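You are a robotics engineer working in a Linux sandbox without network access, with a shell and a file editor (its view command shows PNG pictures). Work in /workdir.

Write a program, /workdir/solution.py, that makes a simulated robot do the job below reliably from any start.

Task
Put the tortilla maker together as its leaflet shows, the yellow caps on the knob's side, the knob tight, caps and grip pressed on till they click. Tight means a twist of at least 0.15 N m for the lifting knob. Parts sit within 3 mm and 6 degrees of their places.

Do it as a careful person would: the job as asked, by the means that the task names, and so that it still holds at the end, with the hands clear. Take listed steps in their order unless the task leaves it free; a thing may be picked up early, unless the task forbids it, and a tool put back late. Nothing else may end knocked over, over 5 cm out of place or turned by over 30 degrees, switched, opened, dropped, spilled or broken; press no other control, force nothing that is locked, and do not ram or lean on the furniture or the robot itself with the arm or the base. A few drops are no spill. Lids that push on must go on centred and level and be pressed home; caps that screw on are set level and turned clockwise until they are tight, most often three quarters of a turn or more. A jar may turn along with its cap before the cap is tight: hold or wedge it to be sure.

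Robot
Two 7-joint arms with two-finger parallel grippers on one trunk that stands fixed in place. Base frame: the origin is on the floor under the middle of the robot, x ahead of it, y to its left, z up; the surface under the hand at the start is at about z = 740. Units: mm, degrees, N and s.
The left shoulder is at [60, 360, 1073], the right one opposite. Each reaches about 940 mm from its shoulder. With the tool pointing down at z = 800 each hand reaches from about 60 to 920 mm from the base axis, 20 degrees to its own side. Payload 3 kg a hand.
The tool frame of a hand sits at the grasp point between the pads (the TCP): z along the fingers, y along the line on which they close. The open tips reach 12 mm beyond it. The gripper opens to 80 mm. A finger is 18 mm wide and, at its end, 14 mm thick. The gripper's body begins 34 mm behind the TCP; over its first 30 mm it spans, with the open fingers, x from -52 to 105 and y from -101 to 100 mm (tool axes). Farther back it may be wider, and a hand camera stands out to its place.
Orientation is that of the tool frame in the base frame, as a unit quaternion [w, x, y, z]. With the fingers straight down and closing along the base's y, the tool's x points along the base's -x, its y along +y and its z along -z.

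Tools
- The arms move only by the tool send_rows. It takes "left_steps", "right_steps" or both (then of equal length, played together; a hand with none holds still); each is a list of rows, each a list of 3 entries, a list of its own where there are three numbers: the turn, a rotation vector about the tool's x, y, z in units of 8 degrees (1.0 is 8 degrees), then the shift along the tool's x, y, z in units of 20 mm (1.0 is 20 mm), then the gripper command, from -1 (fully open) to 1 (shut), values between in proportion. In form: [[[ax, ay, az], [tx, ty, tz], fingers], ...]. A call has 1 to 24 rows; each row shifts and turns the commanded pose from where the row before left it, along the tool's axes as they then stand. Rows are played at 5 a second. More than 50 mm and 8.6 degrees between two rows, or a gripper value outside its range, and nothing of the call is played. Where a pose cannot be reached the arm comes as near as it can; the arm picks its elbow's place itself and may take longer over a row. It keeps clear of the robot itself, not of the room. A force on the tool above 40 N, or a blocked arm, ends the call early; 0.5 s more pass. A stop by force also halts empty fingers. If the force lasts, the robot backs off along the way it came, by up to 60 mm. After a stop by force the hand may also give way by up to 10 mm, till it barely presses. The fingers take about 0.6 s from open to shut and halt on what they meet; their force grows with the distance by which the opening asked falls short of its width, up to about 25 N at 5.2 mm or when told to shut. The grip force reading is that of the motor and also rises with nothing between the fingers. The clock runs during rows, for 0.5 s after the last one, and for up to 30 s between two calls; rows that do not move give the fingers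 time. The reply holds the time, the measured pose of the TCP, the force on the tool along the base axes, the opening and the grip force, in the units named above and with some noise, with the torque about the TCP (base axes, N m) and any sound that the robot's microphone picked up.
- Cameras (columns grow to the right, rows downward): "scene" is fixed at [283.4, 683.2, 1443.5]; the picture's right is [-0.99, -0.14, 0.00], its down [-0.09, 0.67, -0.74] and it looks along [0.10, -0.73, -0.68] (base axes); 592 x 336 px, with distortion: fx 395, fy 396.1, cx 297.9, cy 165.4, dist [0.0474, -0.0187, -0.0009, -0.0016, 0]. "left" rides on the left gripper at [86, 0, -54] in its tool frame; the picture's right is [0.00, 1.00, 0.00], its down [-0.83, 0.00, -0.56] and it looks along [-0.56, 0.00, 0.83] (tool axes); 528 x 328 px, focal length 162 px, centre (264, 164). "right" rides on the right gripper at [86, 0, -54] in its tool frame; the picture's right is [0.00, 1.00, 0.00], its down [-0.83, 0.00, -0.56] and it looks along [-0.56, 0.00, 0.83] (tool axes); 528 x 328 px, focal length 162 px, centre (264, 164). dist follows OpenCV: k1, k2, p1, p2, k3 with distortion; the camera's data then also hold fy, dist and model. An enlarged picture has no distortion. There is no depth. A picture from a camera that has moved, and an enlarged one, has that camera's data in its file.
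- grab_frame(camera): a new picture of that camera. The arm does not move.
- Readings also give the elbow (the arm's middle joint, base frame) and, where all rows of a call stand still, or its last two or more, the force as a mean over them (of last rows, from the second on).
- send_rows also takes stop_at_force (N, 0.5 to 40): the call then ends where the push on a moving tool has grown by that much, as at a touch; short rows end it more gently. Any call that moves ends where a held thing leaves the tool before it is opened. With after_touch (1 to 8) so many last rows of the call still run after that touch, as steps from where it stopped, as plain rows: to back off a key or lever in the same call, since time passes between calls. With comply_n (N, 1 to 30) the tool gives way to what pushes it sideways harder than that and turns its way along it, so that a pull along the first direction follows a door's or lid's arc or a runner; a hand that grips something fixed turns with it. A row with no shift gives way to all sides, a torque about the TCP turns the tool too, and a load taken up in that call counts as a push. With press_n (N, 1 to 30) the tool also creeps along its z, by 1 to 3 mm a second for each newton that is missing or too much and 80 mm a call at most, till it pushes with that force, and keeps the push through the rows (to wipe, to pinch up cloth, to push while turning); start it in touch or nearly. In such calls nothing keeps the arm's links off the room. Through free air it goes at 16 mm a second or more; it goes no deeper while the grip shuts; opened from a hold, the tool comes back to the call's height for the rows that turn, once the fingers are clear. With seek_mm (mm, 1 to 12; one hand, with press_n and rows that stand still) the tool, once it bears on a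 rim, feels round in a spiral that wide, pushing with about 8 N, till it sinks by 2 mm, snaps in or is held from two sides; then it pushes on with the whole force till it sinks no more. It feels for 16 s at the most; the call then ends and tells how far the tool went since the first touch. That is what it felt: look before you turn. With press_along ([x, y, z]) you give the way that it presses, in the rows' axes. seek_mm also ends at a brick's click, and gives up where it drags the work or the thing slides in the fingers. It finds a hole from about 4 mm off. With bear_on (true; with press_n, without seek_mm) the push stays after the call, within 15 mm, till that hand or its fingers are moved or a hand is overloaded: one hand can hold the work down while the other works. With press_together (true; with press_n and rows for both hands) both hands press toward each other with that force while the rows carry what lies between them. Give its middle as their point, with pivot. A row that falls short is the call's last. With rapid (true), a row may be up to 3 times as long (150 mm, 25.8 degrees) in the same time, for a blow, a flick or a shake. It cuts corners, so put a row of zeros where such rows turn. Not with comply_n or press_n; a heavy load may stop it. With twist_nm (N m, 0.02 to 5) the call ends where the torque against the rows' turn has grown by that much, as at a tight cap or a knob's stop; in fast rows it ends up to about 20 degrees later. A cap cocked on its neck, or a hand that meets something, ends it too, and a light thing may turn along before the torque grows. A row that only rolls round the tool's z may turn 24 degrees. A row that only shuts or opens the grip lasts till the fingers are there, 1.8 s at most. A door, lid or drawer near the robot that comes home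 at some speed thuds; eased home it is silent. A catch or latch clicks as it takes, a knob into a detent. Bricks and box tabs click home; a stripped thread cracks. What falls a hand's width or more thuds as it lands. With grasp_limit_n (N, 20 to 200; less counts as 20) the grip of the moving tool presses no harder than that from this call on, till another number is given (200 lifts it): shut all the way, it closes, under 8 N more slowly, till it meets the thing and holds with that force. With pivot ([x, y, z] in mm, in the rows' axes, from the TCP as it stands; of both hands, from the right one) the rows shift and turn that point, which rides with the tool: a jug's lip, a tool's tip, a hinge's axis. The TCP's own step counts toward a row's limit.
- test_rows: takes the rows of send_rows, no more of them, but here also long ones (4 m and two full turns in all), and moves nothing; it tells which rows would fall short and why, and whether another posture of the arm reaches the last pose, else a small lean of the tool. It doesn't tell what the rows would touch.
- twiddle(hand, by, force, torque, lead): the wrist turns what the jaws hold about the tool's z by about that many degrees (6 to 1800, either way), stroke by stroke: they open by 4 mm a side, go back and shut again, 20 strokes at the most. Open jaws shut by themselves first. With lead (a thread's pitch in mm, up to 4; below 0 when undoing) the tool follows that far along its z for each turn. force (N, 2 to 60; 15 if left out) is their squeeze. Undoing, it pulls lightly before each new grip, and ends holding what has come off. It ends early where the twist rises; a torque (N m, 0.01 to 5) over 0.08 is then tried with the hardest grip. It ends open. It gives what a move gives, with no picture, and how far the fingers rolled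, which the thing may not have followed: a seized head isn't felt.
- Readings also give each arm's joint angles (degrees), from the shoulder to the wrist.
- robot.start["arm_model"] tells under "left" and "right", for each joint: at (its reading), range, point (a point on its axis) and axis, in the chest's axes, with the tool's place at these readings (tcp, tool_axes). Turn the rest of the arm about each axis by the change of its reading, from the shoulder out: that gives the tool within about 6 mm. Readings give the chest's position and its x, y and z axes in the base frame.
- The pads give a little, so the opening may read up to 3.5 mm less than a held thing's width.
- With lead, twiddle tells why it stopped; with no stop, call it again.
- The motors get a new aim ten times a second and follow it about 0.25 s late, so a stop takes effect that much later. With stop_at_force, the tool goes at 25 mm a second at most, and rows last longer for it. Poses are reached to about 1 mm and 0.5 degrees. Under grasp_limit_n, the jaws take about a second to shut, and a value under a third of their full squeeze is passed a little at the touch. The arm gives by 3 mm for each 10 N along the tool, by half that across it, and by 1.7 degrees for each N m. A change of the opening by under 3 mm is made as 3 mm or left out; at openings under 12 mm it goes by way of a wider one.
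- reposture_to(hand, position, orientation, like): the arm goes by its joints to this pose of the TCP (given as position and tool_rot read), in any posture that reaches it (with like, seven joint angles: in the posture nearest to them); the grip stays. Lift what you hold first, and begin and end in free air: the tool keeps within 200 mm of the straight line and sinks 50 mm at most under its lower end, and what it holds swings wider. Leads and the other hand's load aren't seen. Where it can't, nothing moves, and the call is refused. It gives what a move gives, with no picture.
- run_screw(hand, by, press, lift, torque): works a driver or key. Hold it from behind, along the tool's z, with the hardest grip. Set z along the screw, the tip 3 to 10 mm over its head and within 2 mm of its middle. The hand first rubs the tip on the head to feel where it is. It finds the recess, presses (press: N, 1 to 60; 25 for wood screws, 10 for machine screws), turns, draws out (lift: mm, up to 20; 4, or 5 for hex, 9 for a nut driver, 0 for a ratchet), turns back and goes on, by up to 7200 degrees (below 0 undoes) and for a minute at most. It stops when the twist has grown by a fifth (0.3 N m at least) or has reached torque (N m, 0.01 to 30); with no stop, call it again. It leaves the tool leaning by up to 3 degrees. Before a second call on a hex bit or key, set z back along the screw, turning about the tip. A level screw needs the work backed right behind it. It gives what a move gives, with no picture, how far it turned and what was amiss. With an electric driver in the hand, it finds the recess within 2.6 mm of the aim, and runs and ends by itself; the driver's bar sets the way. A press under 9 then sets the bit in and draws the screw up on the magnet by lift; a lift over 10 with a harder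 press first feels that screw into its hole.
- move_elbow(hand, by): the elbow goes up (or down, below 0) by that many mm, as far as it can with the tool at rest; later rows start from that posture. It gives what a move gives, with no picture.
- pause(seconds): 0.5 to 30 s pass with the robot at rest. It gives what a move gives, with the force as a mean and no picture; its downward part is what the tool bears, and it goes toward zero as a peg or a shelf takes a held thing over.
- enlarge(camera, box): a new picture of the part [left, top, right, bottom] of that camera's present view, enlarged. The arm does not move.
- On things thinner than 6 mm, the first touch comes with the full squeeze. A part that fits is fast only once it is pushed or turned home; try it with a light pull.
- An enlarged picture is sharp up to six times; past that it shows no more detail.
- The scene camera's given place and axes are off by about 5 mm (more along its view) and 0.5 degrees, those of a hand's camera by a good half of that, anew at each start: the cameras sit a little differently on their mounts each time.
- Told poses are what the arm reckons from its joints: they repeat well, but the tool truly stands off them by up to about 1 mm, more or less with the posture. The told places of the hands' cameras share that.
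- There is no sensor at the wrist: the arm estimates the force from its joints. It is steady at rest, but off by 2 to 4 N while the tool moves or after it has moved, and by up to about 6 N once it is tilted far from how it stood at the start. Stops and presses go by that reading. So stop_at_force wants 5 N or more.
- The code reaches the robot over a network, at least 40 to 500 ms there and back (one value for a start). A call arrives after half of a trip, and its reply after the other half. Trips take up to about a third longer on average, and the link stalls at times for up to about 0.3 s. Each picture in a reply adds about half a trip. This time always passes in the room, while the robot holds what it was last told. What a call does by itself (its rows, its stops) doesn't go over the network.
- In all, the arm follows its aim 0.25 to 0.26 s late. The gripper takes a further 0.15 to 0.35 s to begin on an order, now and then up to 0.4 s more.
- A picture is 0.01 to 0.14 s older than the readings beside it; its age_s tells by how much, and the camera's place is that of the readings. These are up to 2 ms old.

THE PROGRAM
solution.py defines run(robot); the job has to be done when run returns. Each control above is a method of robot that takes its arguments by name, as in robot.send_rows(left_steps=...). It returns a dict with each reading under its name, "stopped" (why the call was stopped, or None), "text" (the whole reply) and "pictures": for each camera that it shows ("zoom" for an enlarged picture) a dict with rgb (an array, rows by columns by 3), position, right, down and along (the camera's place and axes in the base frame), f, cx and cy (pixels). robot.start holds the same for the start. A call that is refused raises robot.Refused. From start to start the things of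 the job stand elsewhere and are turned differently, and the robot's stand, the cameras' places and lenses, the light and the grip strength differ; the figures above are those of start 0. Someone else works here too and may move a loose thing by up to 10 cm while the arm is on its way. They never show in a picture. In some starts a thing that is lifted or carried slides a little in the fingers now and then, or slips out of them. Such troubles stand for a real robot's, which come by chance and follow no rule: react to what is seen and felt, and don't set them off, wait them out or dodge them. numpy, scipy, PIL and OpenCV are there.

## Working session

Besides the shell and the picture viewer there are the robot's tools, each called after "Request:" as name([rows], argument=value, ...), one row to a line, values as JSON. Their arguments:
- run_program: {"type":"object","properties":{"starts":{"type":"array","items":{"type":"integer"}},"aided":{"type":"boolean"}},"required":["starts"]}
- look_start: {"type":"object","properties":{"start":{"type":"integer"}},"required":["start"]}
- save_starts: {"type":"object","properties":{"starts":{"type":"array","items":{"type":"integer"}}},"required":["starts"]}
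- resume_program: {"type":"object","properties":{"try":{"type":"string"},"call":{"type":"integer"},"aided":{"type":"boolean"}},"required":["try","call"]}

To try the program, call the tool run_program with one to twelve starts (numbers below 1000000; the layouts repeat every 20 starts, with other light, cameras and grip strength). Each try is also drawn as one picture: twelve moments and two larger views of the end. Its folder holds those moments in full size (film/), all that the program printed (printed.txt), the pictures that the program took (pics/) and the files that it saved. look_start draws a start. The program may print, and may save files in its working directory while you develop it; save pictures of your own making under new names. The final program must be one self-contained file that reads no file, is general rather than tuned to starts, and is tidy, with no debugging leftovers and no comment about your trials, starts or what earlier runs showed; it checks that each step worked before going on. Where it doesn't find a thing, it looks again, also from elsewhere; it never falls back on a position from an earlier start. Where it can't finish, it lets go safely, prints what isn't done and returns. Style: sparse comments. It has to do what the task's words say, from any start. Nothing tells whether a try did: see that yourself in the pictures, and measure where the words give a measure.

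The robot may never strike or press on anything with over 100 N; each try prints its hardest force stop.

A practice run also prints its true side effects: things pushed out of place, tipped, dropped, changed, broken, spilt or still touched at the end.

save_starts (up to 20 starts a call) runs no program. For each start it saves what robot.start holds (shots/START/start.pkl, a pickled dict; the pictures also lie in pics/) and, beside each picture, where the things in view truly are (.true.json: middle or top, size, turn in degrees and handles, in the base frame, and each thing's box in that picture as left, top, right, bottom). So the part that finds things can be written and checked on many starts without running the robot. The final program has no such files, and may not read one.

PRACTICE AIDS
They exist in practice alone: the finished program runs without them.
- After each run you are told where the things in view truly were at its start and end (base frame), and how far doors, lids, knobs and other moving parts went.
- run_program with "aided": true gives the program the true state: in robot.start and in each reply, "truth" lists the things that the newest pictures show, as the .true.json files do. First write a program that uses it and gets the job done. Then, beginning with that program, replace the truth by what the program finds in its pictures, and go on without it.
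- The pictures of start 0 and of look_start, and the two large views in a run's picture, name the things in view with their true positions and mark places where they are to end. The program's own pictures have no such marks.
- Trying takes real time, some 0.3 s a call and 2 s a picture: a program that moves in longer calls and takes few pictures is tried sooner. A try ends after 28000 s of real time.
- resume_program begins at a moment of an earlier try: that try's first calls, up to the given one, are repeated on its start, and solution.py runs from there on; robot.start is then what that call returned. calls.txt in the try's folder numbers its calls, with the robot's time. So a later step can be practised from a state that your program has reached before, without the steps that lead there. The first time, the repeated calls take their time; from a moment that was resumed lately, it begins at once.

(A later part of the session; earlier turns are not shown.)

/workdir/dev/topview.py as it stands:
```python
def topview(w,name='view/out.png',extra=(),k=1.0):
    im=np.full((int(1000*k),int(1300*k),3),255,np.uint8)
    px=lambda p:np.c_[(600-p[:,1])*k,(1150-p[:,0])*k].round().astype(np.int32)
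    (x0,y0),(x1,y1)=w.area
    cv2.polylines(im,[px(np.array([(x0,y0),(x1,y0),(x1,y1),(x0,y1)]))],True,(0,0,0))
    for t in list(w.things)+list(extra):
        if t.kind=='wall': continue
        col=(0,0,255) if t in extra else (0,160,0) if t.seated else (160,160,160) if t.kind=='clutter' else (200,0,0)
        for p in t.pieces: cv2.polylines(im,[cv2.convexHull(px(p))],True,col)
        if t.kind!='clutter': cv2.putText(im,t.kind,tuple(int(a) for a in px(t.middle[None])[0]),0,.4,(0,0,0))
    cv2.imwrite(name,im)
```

```bash
cd /workdir && cat src/j_steps.py
```

```text
# ---------------------------------------------------------------- the leaflet's steps

ROLLS = [turn(X, a) for a in (0, -12, 12, -24, 24)]
HINGES = {"plate": (103, 57), "lever": (-103, 80)}
LEVELS = {"plate": 24, "lever": 69}
FAR_ENDS = {"plate": (55, -51, 0), "lever": (0, 155, 0)}
PUSH_FITS = {"cap": (18, 11.5), "grip": (60, 24)}  # length, and how far it goes over its mate
STUD = shift(55, -51, 44)


def fit_liner(world):
    grasp, seat = fetch(world, Task("liner", [shift(0, 0, 20)], 25 * Z))
    arm, thing = grasp.arm, grasp.arm.held
    align(arm, seat, 10 * Z)
    lower(arm, 9.5, 6)
    centre, square = arm.aim, 1.4 * np.array([(1, 1, 0), (1, -1, 0), (-1, -1, 0), (-1, 1, 0), (0, 0, 0)])
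    for corner in square:  # its far edge may lie on the rim unfelt
        arm.line(shift(world.base.pose[:3, :3] @ corner) @ centre, 5, stop_at_force=10)
    release(arm, grasp.width)
    check_seat(arm, thing, seat, 2, 1.2)


def fit_post(world, kind, y):
    holes = [shift(x, y, 8) for x in (-26, 26)]
    holes = [hole for hole in holes if all(distance(world.base.pose @ hole, t.pose) > 5 for t in world.assembly)]
    for hole in holes:
        if post := started(world, kind, hole, Z, 2):
            post.pose, post.seated = world.base.pose @ hole, True
            return
    grasp, seat = fetch(world, Task(kind, [hole @ twin for hole in holes for twin in twins(kind)], 36 * Z, (0, 0, 18)))
    arm, thing = grasp.arm, grasp.arm.held
    align(arm, seat, 20 * Z, (0, 0, 0))
    if advance(arm, -23 * Z, 7, 10) > 5:
        press(arm, -Z, 15, seek_mm=2)
    release(arm, grasp.width)
    check_seat(arm, thing, seat, 3.5)
    thing.pose = world.base.pose @ seat


def draw_base_near(world):
    """Draws the base toward the robot by a post, where its far end is out of easy reach."""
    way = min(world.base.pose[0, 3] - 630, world.base.points[:, 0].min() - world.area[0, 0])
    while way > 15 and min(t.clearance(world.base.points - (way + 5) * X) for t in world.around(world.assembly)) < 3:
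        way -= 5
    if way <= 15:
        return
    post = min((t for t in world.assembly if "post" in t.kind), key=lambda t: t.pose[0, 3])
    grasp = cheapest(picks(world, post), [shift(-way * X) @ post.pose], lambda g, goal: strain(g, goal, world.assembly))
    if not grasp:
        return
    close_on(post, grasp, loose=False)
    left = advance(grasp.arm, -way * X, 22, 25)
    world.carry(shift((left - way) * X))
    release(grasp.arm, grasp.width)
    grasp.arm.rest()
    see_base(world, [grasp.arm.look(world.base.points)])


def nudge(arm, goal):
    """A very small level move, repeated till the readings show it."""
    for _ in range(5):
        way, twist = (goal - arm.pose)[:3, 3] * (1, 1, 0), rotvec(goal @ inv(arm.pose))[2]
        way[np.abs(way) < 0.3] = 0
        if not way.any() and abs(twist) < 0.2:
            break
        arm.go(shift(arm.aim[:3, 3] + 0.7 * way) @ turn(Z, 0.8 * twist) @ shift(-arm.aim[:3, 3]) @ arm.aim, 15, stop_at_force=10)


def see_hinge(arm, thing):
    """Measures how the plate or the lever lies between its posts, by its long edges and its end. Returns how well they show."""
    world, (y, z), gauge = arm.world, HINGES[thing.kind], joined([thing])
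    edges = gauge.shape.edges
    gauge.shape.edges = edges[(np.abs(edges[:, 4]) > 0.9) | (edges[:, 1] / y > 1.1)]
    end, inward = apply(world.base.pose, [(0, y + way * np.sign(y), z + 15) for way in (15, -18)])
    peer(arm, inward, world.base.middle)  # from here the end shows against the table
    views = [arm.look(world.base.points), arm.look(near(end, 42))]
    see_base(world, views)
    across = (inv(world.base.pose) @ thing.pose)[0, 3]
    starts = [world.base.pose @ shift(across, along, LEVELS[thing.kind]) for along in (0, -4, 4, -8, 8)]
    fits = [refit(world, views, gauge, FLAT, start=start, known=world.around([thing])) for start in starts]
    thing.pose, score = max(fits, key=lambda r: r[1])
    return score


def true_up(world, kind):
    """Sets the plate or the lever straight, with its hole in line with those of the posts."""
    thing, seat = world.all(kind)[0], shift(LEVELS[kind] * Z)
    grasp = easiest(world, thing)
    arm, marks = grasp.arm, np.array([HINGES[kind][0] * Y, FAR_ENDS[kind]])
    arm.other.park()
    for rounds_left in range(4, -1, -1):
        score = see_hinge(arm, thing)
        at_hinge, at_end = apply(inv(world.base.pose @ seat) @ thing.pose, marks) - marks
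        log("true_up", thing.kind, score, at_hinge, at_end)  # DEV
        if abs(at_hinge[1]) < 0.5 and np.linalg.norm(at_end) < 1.2 or not rounds_left:
            break
        close_on(thing, dataclasses.replace(grasp, start=thing.pose), loose=False)
        along = (inv(thing.pose) @ arm.pose - grasp.tool)[1, 3]  # across, the fingers have centred the part
        nudge(arm, world.base.pose @ seat @ shift(along * Y) @ grasp.tool)
        release(arm, grasp.width)
        thing.pose = world.base.pose @ seat
    if score < 0.4 or np.linalg.norm([at_hinge, at_end], axis=1).max() > 2.8:
        raise Failed(f"the {kind} does not lie straight")


def fit_plate(world):
    """The plate only just fits between the posts, so it passes the tall ones at a distance and the short ones leaning on the tall."""
    grasp, seat = fetch(world, Task("plate", [shift(LEVELS["plate"] * Z)], 90 * Z))
    arm, thing = grasp.arm, grasp.arm.held
    hover = lambda *offset: arm.go(world.base.pose @ shift(offset) @ seat @ inv(arm.hold), 12)
    align(arm, seat, 84 * Z, (0, 100, 30))
    for y, height in ((4.5, 84), (-2, 62)):
        hover(0, y, height)
        lower(arm, 22, 8)
    for x in (0, 1.8, -1.8, 3.4, -3.4):  # a bar that lands on a post tips the plate in the fingers, unfelt
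        hover(x, -0.4, 37)
        advance(arm, -15 * Z, 8)
        arm.rest()
        see_held(arm)
        log("bar", x, apply(inv(world.base.pose @ seat) @ thing.pose, 100 * Y))  # DEV
        if apply(inv(world.base.pose @ seat) @ thing.pose, 100 * Y)[2] < 26:
            break
    else:
        raise Failed("the plate does not go between the posts")
    lower(arm, 16, 12)
    advance(arm, -9 * Z, 9, 10)
    release(arm, grasp.width)
    check_seat(arm, thing, seat, 6, 2)


def fit_lever(world):
    grasp, seat = fetch(world, Task("lever", [shift(LEVELS["lever"] * Z)], 43 * Z))
    arm, thing = grasp.arm, grasp.arm.held
    align(arm, seat, 35 * Z, (0, -103, 5))
    lower(arm, 29, 8)
    advance(arm, -9 * Z, 8, 10)
    release(arm, grasp.width)
    check_seat(arm, thing, seat, 6, 2)


def thread_pin(arm, pin, seat):
    """Feeds the pin in short steps, following the base, and tries a little aside where it catches on a rim."""
    world = arm.world
    offset = (inv(world.base.pose) @ arm.aim @ arm.hold)[:3, 3] - seat[:3, 3]
    out, centre, catches = offset[0], offset * (0, 1, 1), 0

    def feed(out):
        arm.line(world.base.pose @ shift(out * X + centre + SPIRAL[catches]) @ seat @ inv(arm.hold), 10, stop_at_force=6)
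        f, st, b = arm.read("force"), bool(world.state["stopped"]), world.base.pose  # DEV
        pin.pose = arm.pose @ arm.hold
        see_base(world, [arm.look(world.base.points)])
        rel = inv(world.base.pose @ shift(seat[:3, 3])) @ pin.pose  # DEV
        log("feed", out, catches, "head", rel[:3, 3], "F", f @ b[:3, :3], st, "base", apply(inv(b) @ world.base.pose, seat[:3, 3]) - seat[:3, 3], angle(b, world.base.pose))  # DEV
        return (inv(world.base.pose) @ pin.pose)[0, 3] - seat[0, 3]

    while catches < (len(SPIRAL) if out < -14 else 5):
        if catches:
            feed(out - 2.5)
        aim, hold = min(out + 6, 0.7), arm.hold
        out = feed(aim)
        if arm.held and -64 < out < -58:
            see_held(arm)
            log("midway", angle(arm.hold, hold), (arm.hold - hold)[:3, 3])  # DEV
            if angle(arm.hold, hold) > 15:
                raise Failed("the pin has missed the hole")
            arm.hold = hold
        if out < aim - 3:
            catches += 1
        elif aim > 0:
            return
        else:
            centre, catches = 0.9 * (centre + SPIRAL[catches]), 0
    if out < -45:  # farther in, it is let go to find its own line
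        raise Failed("the pin does not go through")


def nearest(world, point):
    """The fitted part that is closest to a point of the base."""
    return min((t for t in world.assembly if t.seated), key=lambda t: np.linalg.norm(t.middle - apply(world.base.pose, point)))


def post_anchor(world, side, y, z):
    post, hole = nearest(world, (26 * side, y, 45)), np.array([36 * side, y, z])
    return post, apply(inv(post.pose) @ world.base.pose, hole), hole


def fit_pin(world, hinge):
    y, z = HINGES[hinge]
    seat = shift(-54, y, z)
    if pin := started(world, "pin", seat, -X, 72):
        grasp = easiest(world, pin)
        close_on(pin, grasp, loose=False)
        grasp.arm.hold = inv(grasp.arm.aim) @ pin.pose
    else:
        true_up(world, hinge)
        unseen = lambda grasp, goal: 5 * hides_tip(grasp.arm, inv(grasp.tool))
        grasp, seat = fetch(world, Task("pin", [seat @ roll for roll in ROLLS], -100 * X, extra=unseen))
        pin = grasp.arm.held
        align(grasp.arm, seat, -93 * X, (103, 0, 0), post_anchor(world, -1, y, z))
    thread_pin(grasp.arm, pin, seat)
    release(grasp.arm, grasp.width)
    check_seat(grasp.arm, pin, seat)


def best_stroke(arm, goal):
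    """The yaw at which the hand best begins its clockwise strokes on the knob, and how long they can be."""
    knobs, yaws = arm.world.all("knob"), range(360, 0, -10)
    poses = [goal @ backed(pinch(GRASPS["knob"][0][0], yaw), 4) for yaw in yaws]
    rolls = [arm.chain.solve(T, passes=1)[0][6] if arm.effort(T, 28 + SLACK, knobs) < 12 else np.nan for T in poses]
    unbroken = np.abs(np.diff(rolls * 2)) < 25
    ways = [10 * int(np.cumprod(unbroken[k:k + 13]).sum()) - 20 for k in range(len(yaws))]
    way, _, yaw = max((way, -abs(np.nan_to_num(roll) + 55), yaw - 10) for way, roll, yaw in zip(ways, rolls, yaws))
    return yaw, way


def tighten(arm, turns):
    """Screws the knob down in strokes till the fingers feel a lasting twist against them."""
    world, top = arm.world, arm.aim
    way = best_stroke(arm, world.base.pose @ STUD)[1]
    idle, felt = [arm.read("wrist_torque")[2]], [0.0]

    def roll(degrees, step, **options):
        path = between(arm.aim, backed(arm.aim, -degrees / 200) @ turn(Z, degrees), int(np.ceil(abs(degrees) / step)))
        world.play({arm: path}, **options)
        return arm.read("wrist_torque")[2] - np.mean(idle)

    for turned in np.arange(0, turns + 3, way / 360):
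        if turned < turns - 1.5:
            roll(way, 22 if turned else 8, twist_nm=0.35)
        while turned >= turns - 1.5 and angle(arm.aim, top) < way - 20:
            felt.append(roll(15, 8))
            if felt[-1] > 0.2 or np.mean(felt[-2:]) > 0.13:
                twist = np.mean([roll(1.5, 1) for _ in range(8)])
                log("twist", turned, turns, np.array(felt[-3:]), twist, np.mean(idle))  # DEV
                if twist > 0.18:
                    return
        arm.fingers(28 + SLACK)
        roll(-angle(arm.aim, top), 22)
        top = backed(top, -way / 360 * (turned < turns))
        arm.go(top)
        idle.append(arm.read("wrist_torque")[2])
        arm.fingers(0)
        if not 24 < arm.gap < 30:
            break
    raise Failed("the knob does not get tight")


def started(world, kind, seat, direction, reach):
    """The loose part, if any, that is on its way into the seat already."""
    for thing in world.loose(kind):
        offset = (inv(world.base.pose) @ thing.pose)[:3, 3] - seat[:3, 3]
        out = offset @ direction
        if -4 < out < reach and alike(kind, thing.pose, world.base.pose @ shift(out * direction) @ seat, 5, 15):
            return thing
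    return None


def fit_knob(world):
    goal, plate = world.base.pose @ STUD, world.all("plate")[0]
    strokes = {arm: best_stroke(arm, goal) for arm in world.arms.values()}
    log("strokes", list(strokes.values()))  # DEV

    def begins_stroke(grasp, pose):
        yaw, way = strokes[grasp.arm]
        return way > 40 and angle(pose @ grasp.tool, goal @ pinch((0, 0, 0), yaw)) < 5

    if knob := started(world, "knob", STUD, Z, 9):
        arm = max(strokes, key=lambda a: strokes[a][1])
        close_on(knob, Grasp(arm, pinch((0, 0, 24), strokes[arm][0]), 28, 0, start=shift(knob.pose[:3, 3] - goal[:3, 3]) @ goal))
    else:
        grasp, seat = fetch(world, Task("knob", [STUD @ turn(Z, a) for a in range(0, 360, 10)], 30 * Z, filter=begins_stroke))
        arm, knob = grasp.arm, grasp.arm.held
        align(arm, seat, 16 * Z, (0, 0, -5), (plate, (55, -51, 31), (55, -51, 55)))
        lower(arm, 13, 6, 5.5)
        knob.pose, arm.held = arm.pose @ arm.hold, None
    tighten(arm, knob.pose[2, 3] - (world.base.pose @ STUD)[2, 3])
    knob.pose = goal
    release(arm, 28)
    arm.rest()
    plate.pose = refit(world, [arm.look(plate.points)], plate, FLAT)[0]
    knob.pose = plate.pose @ raised(STUD, -LEVELS["plate"])
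    check_seat(arm, knob, inv(world.base.pose) @ knob.pose, 3.5, 6)
    knob.pose = world.base.pose @ STUD


def best_prop(arm, point, direction, beside, tilts=(0, 15, 30, 42)):
    """The cost of pushing on a point with the side of the shut fingers, and the pose for it."""
    options = []
    for sense, tilt, roll in itertools.product((1, -1), tilts, span(30, 15)):
        T = shift(point) @ turn(direction, roll) @ pinch((0, 0, 0), heading(sense * direction), -sense * tilt)
        T = T @ shift(9 * sense, 0, -10 if tilt else -4)
        cost = arm.effort(shift(-5 * direction) @ T, 0, beside=beside) + ((tilt - 15) / 15) ** 2 + (roll / 20) ** 2
        if np.isfinite(cost):
            cost += arm.effort(raised(shift(-12 * direction) @ T, 40), 0, beside=beside)
        options.append((cost, T))
    return min(options, key=lambda o: o[0])


def prop(arm, point, direction, **options):
    """Sets the shut fingers against a point."""
    cost, T = best_prop(arm, point, direction, arm.other.read("joint angles"), **options)
    if np.isinf(cost):
        raise Failed(f"no way for the {arm.side} hand to push")
    arm.fingers(0)
    arm.travel(shift(-12 * direction) @ T)
    advance(arm, 13 * direction, 6, 10)


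def squeeze(arm, direction):
    """Presses both hands toward each other, harder and harder, till what lies between them snaps."""
    world, helper = arm.world, arm.other
    apart = distance(arm.pose, helper.pose)
    for _ in range(16):
        pushes = np.array([-arm.read("force"), helper.read("force")]) @ direction
        log("squeeze", pushes, apart - distance(arm.pose, helper.pose), arm.read("force"))  # DEV
        if "snap" in world.heard or pushes.min() > 29 or pushes.max() > 34 or distance(arm.pose, helper.pose) < apart - 12:
            break
        if SKIP and arm.gap > 5 and pushes.min() > 6: break  # DEV
        uneven = np.clip(0.15 * (pushes[1] - pushes[0]), -1.5, 1.5)
        steps = {arm: uneven + 1.8, helper: uneven - 1.8}
        world.play({hand: between(hand.aim, shift(step * direction) @ hand.aim, 2) for hand, step in steps.items()})
    world.play({hand: between(hand.aim, hand.pose, 5) for hand in (arm, helper)})


def withdraw(arm, direction):
    arm.go(shift(-8 * direction) @ arm.aim, 30)
    arm.go(raised(shift(-12 * direction) @ arm.aim, 45), 80)


def push_fit(world, kind, seat, anchor, mate, back):
    """Slides a cap or the grip onto its mate and presses it home, while the other hand backs the mate."""
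    length, depth = PUSH_FITS[kind]
    out, costs = seat[:3, 0], {}
    inward = -world.base.pose[:3, :3] @ out
    if any(t.seated and distance(t.pose, world.base.pose @ seat) < 8 for t in world.all(kind)):
        return

    def backing(grasp, goal):
        q = grasp.arm.chain.solve(goal @ grasp.tool)[0]
        key = (grasp.arm, *np.round(q / 10))
        if key not in costs:
            costs[key] = best_prop(grasp.arm.other, apply(mate.pose, back), -inward, q)[0]
        return costs[key]

    world.heard = ""
    if thing := started(world, kind, seat, out, depth - 3):
        grasp = easiest(world, thing, backing)
        arm = grasp.arm
        close_on(thing, grasp, loose=False)
        arm.hold = inv(arm.aim) @ thing.pose
        prop(arm.other, apply(mate.pose, back), -inward)
    else:
        grasp, seat = fetch(world, Task(kind, [seat @ roll for roll in ROLLS], (depth + 20) * out, extra=backing))
        arm, thing = grasp.arm, grasp.arm.held
        prop(arm.other, apply(mate.pose, back), -inward)
        align(arm, seat, (depth + 12) * out, (-8, 0, 0), anchor)
        slide_on(arm, inward, depth)
    thing.pose, arm.held = arm.pose @ arm.hold, None
    squeeze(arm, inward)
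    thing.pose, thing.seated = world.base.pose @ seat, "snap" in world.heard
    release(arm, grasp.width)
    if not thing.seated:
        prop(arm, apply(thing.pose, (length + 2) * X), inward, tilts=[0])
        squeeze(arm, inward)
        thing.seated = "snap" in world.heard
        withdraw(arm, inward)
    withdraw(arm.other, -inward)
    arm.other.park()
    if not thing.seated:
        raise Failed(f"the {kind} did not click")
    arm.rest()
    see_base(world, [arm.look(world.base.points)])


def slide_on(arm, inward, depth):
    """From 12 mm before the mate's end, slides the held part over it, trying a little aside where it catches."""
    start, axes, backed_at = shift(9 * inward) @ arm.aim, (arm.aim @ arm.hold)[:3, :3], arm.other.pose
    for aside in 1.8 * SPIRAL:
        arm.go(shift(axes @ aside) @ start, 15)
        left = advance(arm, (depth + 0.5) * inward, 7, 8) + (arm.other.pose - backed_at)[:3, 3] @ inward
        if left < depth / 2 - 2:
            return
    raise Failed(f"the {arm.held.kind} does not go on")


def fit_cap(world, hinge):
    y, z = HINGES[hinge]
    push_fit(world, "cap", shift(37.5, y, z), post_anchor(world, 1, y, z), nearest(world, (-3, y, z)), (0, 0, 0))


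def fit_grip(world):
    lever = world.all("lever")[0]
    push_fit(world, "grip", shift(0, 125, 80) @ turn(Z, 90), (lever, (0, 149, 11), (0, 149, 80)), lever, (0, -118, 11))


def get_ready(world):
    for arm in world.arms.values():
        arm.park()
        arm.calibrate()
    survey(world, afresh=True)


TRIES = 10
STEPS = [
    ("finding the parts", get_ready),
    ("the liner", fit_liner),
    ("the first short post", fit_post, "short post", 103),
    ("drawing the base into reach", draw_base_near),
    ("the second short post", fit_post, "short post", 103),
    ("the first tall post", fit_post, "tall post", -103), ("the second tall post", fit_post, "tall post", -103),
    ("drawing the base into reach", draw_base_near),
    ("the plate", fit_plate), ("the plate's pin", fit_pin, "plate"),
    ("the knob", fit_knob), ("straightening the plate", true_up, "plate"),
    ("the lever", fit_lever), ("the lever's pin", fit_pin, "lever"),
    ("the first cap", fit_cap, "plate"), ("the second cap", fit_cap, "lever"),
    ("the grip", fit_grip), ("straightening the lever", true_up, "lever"),
]


def put_away(arm):
    """Draws a held part back from the work and lays it on the table."""
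    world, thing = arm.world, arm.held
    if arm.entry is not None and arm.line(arm.entry, 15, stop_at_force=7):
        return release(arm, arm.gap)
    grasp = Grasp(arm, inv(arm.hold), arm.gap, 0, goal=arm.origin)
    try:
        return set_down(arm, plan_stopover(world, None, thing, [grasp]) or grasp)
    except Failed:
        log("put_away", traceback.format_exc())  # DEV
        if not arm.held:
            raise
    spot = (free_spots(world, thing) + [apply(arm.origin, thing.shape.middle)])[0]
    arm.travel(shift(*(spot - arm.aim[:3, 3])[:2], TABLE + min(thing.shape.size + 20, 150) - arm.aim[2, 3]) @ arm.aim)
    advance(arm, (TABLE + 14 - arm.aim[2, 3]) * Z, 6, 15)
    return release(arm, arm.gap)


def retire(arm):
    if arm.held:
        put_away(arm)
    arm.park()


def clear_hands(world):
    """Frees both hands and takes them away from the work."""
    first, second = sorted(world.arms.values(), key=lambda a: a.held is not None)
    for arm in (first, second):
        arm.line(arm.pose, 30)
        if not arm.held and arm.room(arm.pose) < 14:
            release(arm, arm.gap if arm.opening == 0 and arm.gap > 3 else arm.opening - SLACK)
    try:
        retire(first)
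    finally:
        retire(second)


def persist(world, name, step, *arguments):
    """Tries a step several times, clearing the hands and looking over the table anew in between. Returns whether it worked."""
    for attempt in range(TRIES):
        try:
            if attempt:
                clear_hands(world)
            if attempt and step is not get_ready:
                survey(world)
            step(world, *arguments)
            return True
        except (Failed, world.robot.Refused) as error:
            print(f"Setback with {name}: {error}.")
            failed(world, error, attempt)  # DEV
    return False


def run(robot):
    robot = dev_robot(robot)  # DEV
    world, todo = World(robot), list(STEPS)
    todo = dev_restore(world)  # DEV
    checkpoint(world, len(STEPS) - len(todo))  # DEV
    while todo and persist(world, *todo[0]):
        todo.pop(0)
        checkpoint(world, len(STEPS) - len(todo))  # DEV
    if todo:
        print(f"Not done: {', '.join(step[0] for step in todo)}.")
    for _ in range(3):
        try:
            return clear_hands(world)
        except (Failed, robot.Refused) as error:
            print(f"The hands are not clear yet: {error}.")
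```

```bash
cd /workdir && cat src/i_skill.py src/g_look.py
```

```text
# ---------------------------------------------------------------- handling parts

SPIRAL = np.array([0.3 * np.sqrt(k) * np.array([0, np.sin(2.4 * k), np.cos(2.4 * k)]) for k in range(18)])


def inspect(arm, thing):
    """Measures a loose part from close by, and makes sure that it and its neighbours are where they were."""
    world = arm.world
    arm.rest()
    if forget_moved(world, [arm.look(box=(0, 0, 1, 1))], thing.middle):
        raise Failed("something has been moved")
    views = [arm.look(thing.points)]
    level = grounded(thing)
    start, freedom = (thing.pose, (3, 3, 0.7, 0.5, 0.5, 3)) if level is None else (level, FLAT)
    others = [] if thing.kind in SPURS else LOOKALIKES.get(thing.kind, [])
    fits = [refit(world, views, thing, freedom, start=start @ other) for other in [UPRIGHT] + others]
    shown = lambda T: thing.shape.edges[views[0].outline(thing.shape, T, screens_for(thing, world.things))[0], 14].sum()
    T, score = max([(fits[0][0], fits[0][1] + 0.03)] + fits[1:], key=lambda r: (r[1] - 0.4) * shown(r[0]))
    log("inspect", thing.kind, [(round(s, 2), round(shown(U))) for U, s in fits], T[:3, 3] - thing.pose[:3, 3], angle(T, thing.pose))  # DEV
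    same, thing.pose = alike(thing.kind, T, thing.pose, 5, 7), T
    if score < (0.45 if same else 0.75):
        world.forget(thing)
    if score < 0.45 or not same:
        raise Failed(f"the {thing.kind} does not lie as it did")


def close_on(thing, grasp, loose=True):
    arm, world = grasp.arm, grasp.arm.world
    log("take", thing.kind, arm.side, thing.middle, grasp.cost, rotvec(grasp.tool))  # DEV
    thing.pose = grasp.start
    world.misses.append((arm, thing.pose @ grasp.tool))
    arm.other.park()
    arm.fingers(grasp.width + SLACK)
    arm.travel(raised(backed(thing.pose @ grasp.tool, 25), 25))
    if loose:
        inspect(arm, thing)
    arm.go(backed(thing.pose @ grasp.tool, 25), 60)
    left = advance(arm, 25 * arm.aim[:3, 2], 9, 25)
    if left < 2.5 or advance(arm, left * arm.aim[:3, 2], 9, 8) < 3:
        arm.fingers(0)
    log("closed", arm.gap, arm.read("grasp_force"), arm.read("force"))  # DEV
    if not -4 < arm.gap - grasp.width < 2:
        if loose:
            world.forget(thing)
        raise Failed(f"the fingers missed the {thing.kind}")
    world.misses.pop()


def take(thing, grasp):
    arm = grasp.arm
    close_on(thing, grasp)
    arm.held, arm.hold, arm.entry, arm.origin = thing, inv(arm.aim) @ thing.pose, None, thing.pose
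    arm.go(raised(arm.aim, 30), 50)
    arm.rest()
    see_held(arm)


def release(arm, width):
    thing, arm.held = arm.held, None
    if thing:
        thing.pose = arm.pose @ arm.hold
    arm.fingers(width + SLACK)
    arm.go(backed(arm.aim, 25), 60)
    arm.go(raised(arm.aim, 25), 100)


def see_base(world, views):
    """Measures the base with its posts. The more of it the plate hides, the more of its pose is taken as known."""
    base, firm = world.base, [t for t in world.assembly if t.kind in ("base", "short post", "tall post")]
    others, freedom = [t for t in world.things if t not in firm], (3, 3, 2, 0.3, 0.3, 3)
    for plate in world.all("plate"):
        freedom = FLAT if plate.seated else freedom if plate in world.around() else (3, 3, 0, 0, 0, 0)
    start = shift(*base.pose[:2, 3], np.median(world.heights)) @ turn(Z, heading(base.pose[:3, 0]))
    T, score = refit(world, views, joined(firm), freedom, start=start, known=others)
    if score < 0.45:
        raise Failed("the base is not where it was")
    if freedom[2]:
        world.heights.append(T[2, 3])
    world.carry(T @ inv(base.pose))


def align(arm, seat, gap, focus=None, anchor=None):
    """Brings the held part to the gap before its seat, seeing both in the same pictures.

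    anchor is the mating part, a point on it, and where that point belongs on the base."""
    world, thing = arm.world, arm.held
    for limit in (1, 1, 1, 1.5, 2):
        arm.rest()
        thing.pose = arm.pose @ arm.hold
        close = [] if focus is None else [near(apply(thing.pose, focus), 26)]
        views = [arm.look(points) for points in [world.base.points, thing.points] + close]
        see_held(arm, views[1:])
        see_base(world, views)
        goal = world.base.pose @ seat @ inv(arm.hold)
        if anchor:
            mate, point, place = anchor
            seen = refit(world, views, mate, (1, 1, 0, 0, 0, 0.3))[0]
            error = apply(inv(world.base.pose) @ seen, point) - place
            goal = shift(world.base.pose[:3, :3] @ (error - error @ unit(gap) * unit(gap))) @ goal
            log("anchor", apply(inv(world.base.pose) @ seen, point) - place)  # DEV
        if arm.room(goal) < -0.5 or arm.chain.solve(goal, passes=1)[0] is None:
            raise Failed(f"the {thing.kind} has slid too far in the fingers")
        T = shift(world.base.pose[:3, :3] @ gap) @ goal
        settled = distance(T, arm.aim) < 1.3 * limit and angle(T, arm.aim) < limit ** 2
        log("align", thing.kind, "daim", T[:3, 3] - arm.aim[:3, 3], angle(T, arm.aim), "hold", arm.hold[:3, 3], "base", world.base.pose[:3, 3], rotvec(world.base.pose))  # DEV
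        arm.go(T, 30, stop_at_force=10)
        if settled:
            return
    raise Failed(f"the {thing.kind} does not hold still")


def advance(arm, way, force, speed=15):
    """Moves till the push has grown by the force. Returns how much of the way is left."""
    start = arm.pose
    offset = arm.aim @ inv(start)
    if arm.line(shift(way) @ arm.aim, speed, stop_at_force=force):
        arm.aim = offset @ arm.pose
    left = float((start[:3, 3] + way - arm.pose[:3, 3]) @ unit(way))
    log("advance", way, "moved", arm.pose[:3, 3] - start[:3, 3], "left", left, arm.read("force"), bool(arm.world.state["stopped"]))  # DEV
    return left


def lower(arm, drop, force, short=2.7):
    """Lowers the held part till it is at most so far short, trying a little aside where it catches."""
    goal = raised(arm.aim, -drop)
    for aside in 1.4 * np.roll(SPIRAL[:14], -1, axis=1):
        if aside.any():
            arm.line(shift(aside + drop * Z) @ goal, 10)
        if (drop := advance(arm, -drop * Z, force, 20 if drop > 15 else 9)) < short:
            return
    raise Failed(f"the {arm.held.kind} does not go down into its place")


def press(arm, direction, force, rows=4, **options):
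    start = arm.pose  # DEV
    along = (direction @ arm.pose[:3, :3]).tolist()
    arm.world.play({arm: [arm.aim] * rows}, press_n=force, press_along=along, **options)
    log("press", options, "moved", arm.pose[:3, 3] - start[:3, 3], arm.read("force"), brief(arm.world.state))  # DEV


def check_seat(arm, thing, seat, limit=3.0, turn_limit=4.0):
    """Looks whether a part that has been let go lies in its seat."""
    world = arm.world
    arm.rest()
    views = [arm.look(world.base.points), arm.look(thing.points)]
    see_base(world, views)
    thing.pose, score = refit(world, views, thing, (2, 2, 2, 2, 2, 2))
    goal = world.base.pose @ seat
    thing.seated = False  # DEV
    log("check", thing.kind, score, apply(inv(world.base.pose), thing.middle) - apply(seat, thing.shape.middle), rotvec(inv(goal) @ thing.pose))  # DEV
    if score < 0.45 or not alike(thing.kind, thing.pose, goal, limit, turn_limit):
        raise Failed(f"the {thing.kind} is not in its place")
    thing.seated = True


def set_down(arm, grasp):
    arm.travel(raised(grasp.goal, 25) @ inv(arm.hold))
    arm.rest()
    see_held(arm)
    arm.go(raised(grasp.goal, 6) @ inv(arm.hold), 40)
    advance(arm, -7.5 * Z, 6, 10)
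    release(arm, grasp.width)


def best_of(plans):
    return min(((thing, plan) for thing, plan in plans if plan), key=lambda p: p[1].cost, default=(None, None))


def plan_clearing(world, things):
    """A loose part that keeps the hands from one of these, and a way to move it off."""
    others = [t for t in world.around() if t.kind in GRASPS and not t.seated]
    for thing, other in itertools.product(things, others):
        if other is not thing and other.clearance(thing.points) < 40 and picks(world, thing, [other]):
            if grasp := plan_stopover(world, None, other, picks(world, other)):
                return other, grasp
    return None, None


def ways_out(world, thing):
    """The best level shifts that take a part into the open, each with its worth."""
    room = lambda way: leeway(world, thing, shift(way) @ thing.pose)
    worth = lambda way: min(room(way), 32) - np.linalg.norm(way) / 10
    frees = lambda way: bool(picks(world, Thing(thing.kind, shift(way - 4 * unit(way)) @ thing.pose), [thing]))
    ways = [length * turn(Z, a)[:3, 0] for length in (15, 30, 45, 70) for a in range(0, 360, 15)]
    ways = [way for way in ways if all(room(k / 8 * way) > min(room(0), 2) - 1.5 for k in range(1, 9))]
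    return [(way, worth(way) + 30 * frees(way)) for way in sorted(ways, key=worth)[-20:]]


def rake(world, thing):
    """Frees a low part that the fingers can't get around: pushes it from behind, or else draws it under the fingertips."""
    middle, options = thing.middle * (1, 1, 0), []
    points = thing.points - middle
    foot, top = points[:, 2].min(), points[np.linalg.norm(points[:, :2], axis=1) < 20, 2].max()
    ways = ways_out(world, thing)
    for (way, worth), arm, yaw, pitch in itertools.product(ways, world.arms.values(), range(0, 360, 30), (0, 12, -12)):
        behind = (points @ unit(way)).min() - (23 if yaw % 180 else 14)
        for ahead, height, cost in ((behind, foot + 5, 3 * bool(yaw % 90)), (0, top + 2, 10), (5, top + 2, 14)):
            T = backed(pinch(middle + ahead * unit(way) + height * Z, heading(way) + yaw, pitch), 11)
            options.append((cost + abs(pitch) / 4 - worth, arm, T, way, height > top))
    for _, arm, T, way, on_top in sorted(options, key=lambda o: o[0]):
        if all(arm.effort(shift(step) @ T, 0, [thing]) < 7 for step in (0 * Z, way, way / 2, 40 * Z)):
            log("rake", thing.kind, thing.middle, way, on_top, arm.side, T[:3, 3], rotvec(T))  # DEV
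            arm.other.park()
            arm.fingers(0)
            arm.travel(raised(T, 30))
            advance(arm, -(30 + 6 * on_top) * Z, 6, 12)
            arm.line(raised(arm.aim, -2 * on_top), 10)
            arm.line(shift(way) @ arm.aim, 20, stop_at_force=14 if on_top else 7)
            return arm.go(raised(arm.aim, 45), 60)


def fetch(world, task):
    """Picks up a part and brings it before one of its seats. Returns the grasp and that seat."""
    for _ in range(5):
        on_base = [t for t in world.loose(task.kind) if world.base.is_within(25, np.r_[t.middle[:2], TABLE])]
        options = {thing: picks(world, thing) for thing in on_base or world.loose(task.kind)}
        thing, grasp = best_of((t, plan_placing(world, task, t, grasps)) for t, grasps in options.items())
        limit = grasp.cost - 3 if grasp else np.inf
        moved, move = best_of((t, plan_stopover(world, task, t, grasps, limit))
                              for t, grasps in options.items() if grasps and limit > 10)
        if not grasp and not move:
            moved, move = plan_clearing(world, options)
        if move:
            take(moved, move)
            set_down(move.arm, move)
        elif grasp:
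            seat = inv(world.base.pose) @ grasp.goal
            take(thing, grasp)
            grasp.arm.travel(world.base.pose @ shift(task.entry) @ seat @ inv(grasp.arm.hold))
            grasp.arm.entry = grasp.arm.aim
            return grasp, seat
        else:
            break
    for thing, grasps in options.items():
        if not grasps and np.ptp(thing.points[:, 2]) < 50:
            rake(world, thing)
        world.forget(thing)
    raise Failed(f"no way to bring the {task.kind} to its place" if options else f"the {task.kind} is nowhere to be seen")


# ---------------------------------------------------------------- looking

TILES = [(x, y, x + 0.5, y + 0.5) for x in (0, 0.5) for y in (0, 0.4)]
FLAT = (3, 3, 0, 0, 0, 3)  # the freedom of a thing that slides on a level surface
STUBBY = ("short post", "tall post", "cap", "knob")
WANTED = [["leaflet"], ["base"], ["liner"], ["plate"], ["lever"], ["holder"], ["rest"],
          ["tall post", "short post"] * 2, ["grip"], ["knob"], ["cap"] * 2, ["pin"] * 2]


def scan(arm, sway):
    """Pictures of this arm's half of the table."""
    views = []
    for far, y in ((False, 370), (False, 110), (True, 110), (True, 370)):
        x = np.clip(table_area(views)[0, 0] + 330, 540, 700) if far else 400
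        arm.travel(pinch((x - sway, (y - sway) * SIDE[arm.side], TABLE + 320), 0, 12))
        arm.rest()
        views += [arm.look(box=box) for box in TILES]
        if arm.tint is None and len(views) > len(TILES):
            arm.tint = table_tint(views)
            for view in views:
                view.tint = arm.tint
    arm.park()
    return views


def identify(world, views, groups, levels=(0,)):
    """Adds the things that are missing from the world, where the views show them."""
    for group in groups:
        while missing := [k for k in dict.fromkeys(group) if len(world.all(k)) < group.count(k)]:
            thing, score = max((search(views, k, world.around(), world.area, levels) for k in missing), key=lambda r: r[1])
            log("found", missing, thing and thing.kind, thing and thing.middle, score)  # DEV
            if score < 0.42:
                break
            world.things.append(thing)
            if (level := grounded(thing)) is not None:
                thing.pose = level
            if thing.kind == "leaflet":
                world.area[1, 0] = min(1020, thing.pose[0, 3] + 90)
            if thing.kind == "rest":
                world.things += [Thing(kind, thing.pose @ T) for kind, T in ON_REST if not world.all(kind)]


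def above(arm, point, height):
    """Poses that put the camera straight above a point."""
    return [pinch(point + height * Z, yaw, 20) @ shift(-arm.mount[:3, 3]) for yaw in range(0, 360, 30)]


def sight_in(arm, views):
    """Corrects the camera's aim, and these views of it, by looking at the base from all round."""
    base, around = arm.world.base, []
    poses = [T for T in above(arm, base.middle - 40 * X, 290)[::2] if arm.effort(T, arm.opening) < 9]
    for T in sorted(poses, key=lambda T: arm.chain.solve(T)[0][6]):
        arm.travel(T)
        arm.rest()
        around.append(arm.look(base.points))
    arm.park()
    arm.fit_mount(around + sharpest(views, base, 4), base)
    for view in views + around:
        view.pose = view.hand.pose @ arm.mount
    return around


def find_base(world, scans):
    views = sum(scans.values(), [])
    world.area = table_area(views) + [(8, 8), (0, 0)]
    world.things = [Thing("wall", shift(0, world.area[0, 1], 0), Shape().block((-400, -300, 0), (1500, -33, 2000), 2000))]
    identify(world, views, WANTED[:2])
    if not world.all("base"):
        raise Failed("the base is nowhere to be seen")
    views = [view for arm, own_views in scans.items() for view in sight_in(arm, own_views)]
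    follow_base(world, views)
    sides = [support(views, notch_shape(), world.base.pose @ turn(Z, a), tolerance=1.5) for a in (0, 180)]
    log("notch", sides)  # DEV
    if abs(sides[0] - sides[1]) < 0.2:
        raise Failed("the base's notch is nowhere to be seen")
    world.base.pose = world.base.pose @ turn(Z, 180 * np.argmax(sides))


def survey(world, afresh=False):
    """Looks over the whole table and brings what is known of it up to date."""
    for arm in world.arms.values():
        arm.park()
    sway = next(world.sways)
    scans = {arm: scan(arm, sway) for arm in world.arms.values()}
    views = sum(scans.values(), [])
    world.things = [t for t in world.things if t.kind != "clutter"]
    if afresh:
        find_base(world, scans)
    dump_views(world, views)  # DEV
    forget_moved(world, views)
    follow_base(world, views)
    identify(world, views, WANTED)
    identify(world, views, WANTED, (6, 22, 44, 64))
    world.things += clutter(views, world.around(), world.area)


def is_there(views, thing, known):
    """False where the views show other colours in the thing's place."""
    points = thing.points[::3]
    points = points + 0.3 * (points.mean(0) - points) if thing.kind != "pin" else apply(thing.pose, np.outer(span(5, 1) + 9, X))
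    screens, seen = screens_for(thing, known), []
    for view in views:
        uv = view.project(points)
        shown = view.inside(uv) & ~hidden(points, view.pose[:3, 3], view.screens, 4) & ~hidden(points, view.pose[:3, 3], screens)
        if shown.any():
            seen += view.mask(COLOUR[thing.kind])[tuple(uv[shown].round().astype(int).T[::-1])].tolist()
    return len(seen) < len(points) / 2 or np.mean(seen) > 0.6


def forget_moved(world, views, centre=None):
    parts = [t for t in world.around() if t.kind in GRASPS and not t.seated]
    gone = [t for t in parts if (centre is None or np.linalg.norm(t.middle - centre) < 260) and not is_there(views, t, world.around())]
    world.things = [t for t in world.things if t not in gone]
    log("gone", [t.kind for t in gone]) if gone else None  # DEV
    return gone


def joined(things):
    """One shape for things that move together, in the frame of the first."""
    whole = Shape()
    for thing in things:
        whole.join(thing.shape, inv(things[0].pose) @ thing.pose)
    return Thing(things[0].kind, things[0].pose, whole)


def follow_base(world, views):
    """Finds the base again, with all that is fitted to it, wherever it has been shifted."""
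    whole = joined(world.assembly)
    views, sigma = sharpest(views, whole, 8), (8, 8, 0, 0, 0, 8)
    T, score = fit(views, whole.shape, whole.pose, sigma, (6, 3, 1.5))
    if score < 0.6:
        moves = moves_about(shift(whole.middle), span(112, 8), span(112, 8), 0, 0, 0, span(44, 4))
        for move in moves[np.argsort(-sweep(views, whole.shape, whole.pose, moves, 4))[:8]]:
            T, score = max((T, score), fit(views, whole.shape, move @ whole.pose, sigma, (8, 5, 3, 1.5)), key=lambda r: r[1])
    log("follow_base", score, distance(T, whole.pose), angle(T, whole.pose))  # DEV
    if score < 0.35:
        raise Failed("the base is nowhere to be seen")
    world.carry(T @ inv(whole.pose))


def peer(arm, point, also):
    """Brings the camera straight above a point, if it can without the fingers hiding another one."""
    hiding = lambda T: max(0, -T[:2, 0] @ unit((also - point)[:2]) - 0.5)
    arm.travel(min(above(arm, point, 130), key=lambda T: arm.effort(T, arm.opening) + angle(T, arm.aim) / 90 + 6 * hiding(T)))
    arm.rest()


def near(point, reach):
    return point + reach * np.vstack([np.eye(3), -np.eye(3)])


def refit(world, views, thing, sigma, axes=None, start=None, known=None):
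    """The thing's pose in close views, and how well they bear it out."""
    screens, reaches = screens_for(thing, known or world.things), (3, 1.5, 0.8, 0.5)
    start = thing.pose if start is None else start
    T, score = fit(views, thing.shape, start, sigma, reaches, screens, axes)
    if score < 0.7:
        wider = fit(views, thing.shape, start, 2 * np.array(sigma), (9, 6, 4) + reaches, screens, axes)
        T, score = max((T, score), wider, key=lambda r: r[1])
    show(world, views, thing, T, score, screens)  # DEV
    return T, score


def hides_tip(arm, hold):
    """Whether the hand hides the tip of a pin from its own camera."""
    return hidden(apply(hold, [(101, 0, 0)]), arm.mount[:3, 3], hand_shape(18).solids[:7])[0]


def see_held(arm, views=None):
    """Measures how the part sits in the fingers. Its tilt is only taken up where it has clearly changed."""
    world, thing, freedom = arm.world, arm.held, (3, 1, 3, 1, 5, 1)
    views = views or [arm.look(apply(arm.pose @ arm.hold, thing.shape.skin))]
    tool = views[-1].hand.pose
    thing.pose = tool @ arm.hold
    T, score = refit(world, views, thing, freedom, tool)
    if score < 0.7:
        wide = views + [arm.look(np.vstack([near(point, 25) for point in thing.points[::9]]))]
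        moves = moves_about(tool, span(14, 2), 0, span(14, 2), 0, span(60, 3), 0)
        best = moves[np.argsort(-sweep(wide, thing.shape, thing.pose, moves, 1))[:3]]
        others = [refit(world, wide, thing, freedom, tool, move @ thing.pose) for move in best]
        T, score = max([(T, score)] + others, key=lambda r: r[1])
    if score < 0.45:
        raise Failed(f"the {thing.kind} does not sit in the fingers as it should")
    if thing.kind in STUBBY and angle(T, thing.pose) < 3:
        T = refit(world, views, thing, (3, 1, 3, 0, 0, 0), tool, shift(T[:3, 3] - thing.pose[:3, 3]) @ thing.pose)[0]
    if thing.kind == "pin" and hides_tip(arm, arm.hold):
        log("blind", score, refit(world, views, thing, (1, 1, 3, 0, 0, 1), tool)[1], angle(T, thing.pose))  # DEV
        T = max((T, score - 0.08), refit(world, views, thing, (1, 1, 3, 0, 0, 1), tool), key=lambda r: r[1])[0]
    thing.pose, arm.hold = T, inv(tool) @ T
```

```bash
cd /workdir && cat runs/047_start210/printed.txt; wc -l runs/047_start210/calls.txt; ls runs/047_start210/pics | wc -l; head -c 1500 runs/047_start210/calls.txt; cat dev/off.py
```

```text
Setback with the plate's pin: the pin does not lie as it did.
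Setback with the plate's pin: the pin is not in its place.
Setback with the plate's pin: the pin has slid too far in the fingers.
Setback with the plate's pin: the base is not where it was.
Setback with the plate's pin: the base is not where it was.
Setback with the plate's pin: the base is not where it was.
Setback with the plate's pin: the base is not where it was.
Setback with the plate's pin: the base is not where it was.
Setback with the plate's pin: the base is not where it was.
Setback with the plate's pin: the base is not where it was.
Not done: the plate's pin, the knob, straightening the plate, the lever, the lever's pin, the first cap, the second cap, the grip, straightening the lever.
1257 runs/047_start210/calls.txt
1248
1 2.5 s reposture_to
2 2.6 s enlarge
3 3.0 s enlarge
4 3.0 s enlarge
5 4.7 s send_rows
6 4.7 s enlarge
7 4.8 s enlarge
8 6.8 s reposture_to
9 6.8 s enlarge
10 7.2 s enlarge
11 7.3 s enlarge
12 8.5 s send_rows
13 8.6 s enlarge
14 8.7 s enlarge
15 10.2 s reposture_to
16 11.0 s send_rows
17 11.0 s enlarge
18 11.1 s enlarge
19 11.2 s enlarge
20 11.3 s enlarge
21 13.4 s reposture_to
22 14.2 s send_rows
23 14.3 s enlarge
24 14.3 s enlarge
25 14.4 s enlarge
26 14.5 s enlarge
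27 16.7 s reposture_to
28 17.5 s send_rows
29 17.6 s enlarge
30 17.6 s enlarge
31 17.7 s enlarge
32 17.8 s enlarge
33 20.3 s reposture_to
34 21.9 s send_rows
35 21.9 s enlarge
36 22.0 s enlarge
37 22.1 s enlarge
38 22.2 s enlarge
39 24.3 s reposture_to
40 25.8 s reposture_to
41 26.6 s send_rows
42 26.6 s enlarge
43 26.7 s enlarge
44 26.8 s enlarge
45 26.9 s enlarge
46 29.1 s reposture_to
47 29.8 s send_rows
48 29.9 s enlarge
49 30.0 s enlarge
50 30.1 s enlarge
51 30.1 s enlarge
52 32.4 s reposture_to
53 33.1 s send_rows
54 33.2 s enlarge
55 33.3 s enlarge
56 33.4 s enlarge
57 33.5 s enlarge
58 36.0 s reposture_to
59 37.5 s send_rows
60 37.5 s enlarge
61 37.6 s enlarge
62 37.7 s enlarge
63 37.8 s enlarge
64 40.1 s reposture_to
65 48.6 s reposture_to
66 49.4 s send_rows
67 49.4 s enlarge
68 52.4 s reposture_to
69 53.1 s send_rows
70 53.2 s enlarge
71 57.6 s reposture_to
72 58.3 s send_rows
73 58.4 s enlarge
74 60.7 s reposture_to
75 61.4 s send_rows
76 61.5 s enlarge
77 64.6 s reposture_to
78 69.0 s reposture_to
7import glob
for f in sorted(glob.glob('/workdir/src/*.py'))+['/workdir/dev/devtools.py']: exec(compile(open(f).read(),f,'exec'))
class Fake:
    start={}; Refused=Exception; n=0; clock=0; t0=time.time()
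SPY=Fake()
def log(*a): print(*a)
def show(*a): pass
def load(run,k): return restore(Fake(),f'/workdir/runs/{run}/cp_{k}.pkl')
def load(run,k):
    global CP
    d=pickle.load(open(f'/workdir/runs/{run}/cp_{k}.pkl','rb')); CP=((run,k),d); r=Fake(); r.start=d['start']
    w=World(r); dev_restore(w); return w
_load=load
def load(run,k):
    w=_load(run,k) if not isinstance(k,str) else None
    if w is None:
        global CP
        d=pickle.load(open(f'/workdir/runs/{run}/cp_{k}.pkl','rb')); CP=((run,0),d); r=Fake(); r.start=d['start']; w=World(r); dev_restore(w)
    d=CP[1]; w.state.update(d.get('state',{}))
    for h,(i,hold,e) in d.get('held',{}).items(): a=w.arms[h]; a.held,a.hold,a.entry=w.things[i],hold,e
    return w
def why(arm,q0,q1):
    w=arm.world; worst={}
    for q in np.linspace(q0,q1,30):
        T=arm.chain.forward(q)[0]
        for t in w.around():
            for n,c in (('hand',t.clearance(apply(T,hand_shape(round(arm.gap)).skin))),('links',t.clearance(*arm.links(q))),('held',t.clearance(apply(T@arm.hold,arm.held.shape.skin)) if arm.held else 99)):
                if c<14: worst[n,t.kind]=round(min(c,worst.get((n,t.kind),99)))
        c=arm.apart(q,arm.other.read('joint angles'))
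        if c<14: worst['arm']=round(min(c,worst.get('arm',99)))
    return worst
exec(open('/workdir/dev/topview.py').read())
def load_views(path):
    d=pickle.load(open(path,'rb')); out=[]
    for p in d['views']:
        v=View(dict(rgb=cv2.imdecode(p['png'],1),f=p['f'],cx=p['c'][0],cy=p['c'][1]),p['pose'],Thing('hand',p['tool'],hand_shape(p['gap']))); v.tint=p['tint']; out.append(v)
    return out,unpack_things(d['things']),d['area']
def sheet(ims,cols=3,name='out'):
    ims=list(ims)
    while len(ims)%cols: ims.append(np.zeros_like(ims[0]))
    cv2.imwrite(f'/workdir/view/{name}.png',np.vstack([np.hstack(ims[i:i+cols]) for i in range(0,len(ims),cols)]))
def reason(arm,T,opening,ignore=()):
    w=arm.world; q,cost=arm.chain.solve(T,passes=1)
    if q is None: return 'ik'
    if arm.apart(q,arm.other.home_joints)<15: return 'apart'
    pieces=hand_shape(round(opening)).pieces; c,s=arm.links(q)
    for n,p,r in (('fing',apply(T,np.vstack(pieces[:6])),0),('body',apply(T,np.vstack(pieces[6:])),2),('wrist',c[:3],s[:3]+10),('fore',c[3:-1],s[3:-1]+10),('elbow',c[-1:],s[-1:]+10)):
        if (p[:,2]-r).min()-TABLE<.8: return n+'-table'
        for t in w.around(ignore):
            if (d:=t.clearance(p,r))<.8: return f'{n}-{t.kind[:5]}{d:.0f}'
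    return f'{arm.effort(T,opening,ignore):.0f}'
def table(w,thing,pose=None,way=3,ignore=(),k=0):
    pose=max(same_poses(thing),key=lambda T:T[2,2]) if pose is None else pose
    point,widths,pitches=GRASPS[thing.kind]; point=point[k]
    for arm in w.arms.values():
        for yaw,width in widths.items():
            o=[]
            for p in pitches:
                T=pose@backed(pinch(point,yaw,p),way)
                if T[2,2]<=-.45 and abs(T[2,1])<=.55: o.append(f'{p:.0f}:'+reason(arm,T,width+8,ignore))
            if o: print(' ',arm.side[0],yaw,' '.join(o))
def shot(run,n,w=None):
    """View of call n of a run (uses the calibrated mounts of w)"""
    import json
    w=w or load(run,1); raw=open(f'/workdir/runs/{run}/raw.txt').read(); i=raw.index(f'#{n} enlarge'); side='left' if "'left'" in raw[i:i+45] else 'right'
    first=int(re.match(r'#(\d+)',raw).group(1)); off=0
    gap=float(re.findall(side+r'_finger_gap: ([\d.]+)',raw[:i])[-1]); a=w.arms[side]
    f=sorted(glob.glob(f'/workdir/runs/{run}/pics/*_zoom.png'),key=lambda f:int(f.split('/')[-1].split('_')[0]))[len(re.findall(r'^#\d+ enlarge',raw[:i],re.M))][:-4]; p=json.load(open(f+'.json')); p['rgb']=cv2.imread(f+'.png')[:,:,::-1].copy()
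    tool=told_pose(p)@inv(a.told_mount); v=View(p,tool@a.mount,Thing('hand',tool,hand_shape(round(gap)))); v.tint=a.tint; return v
```

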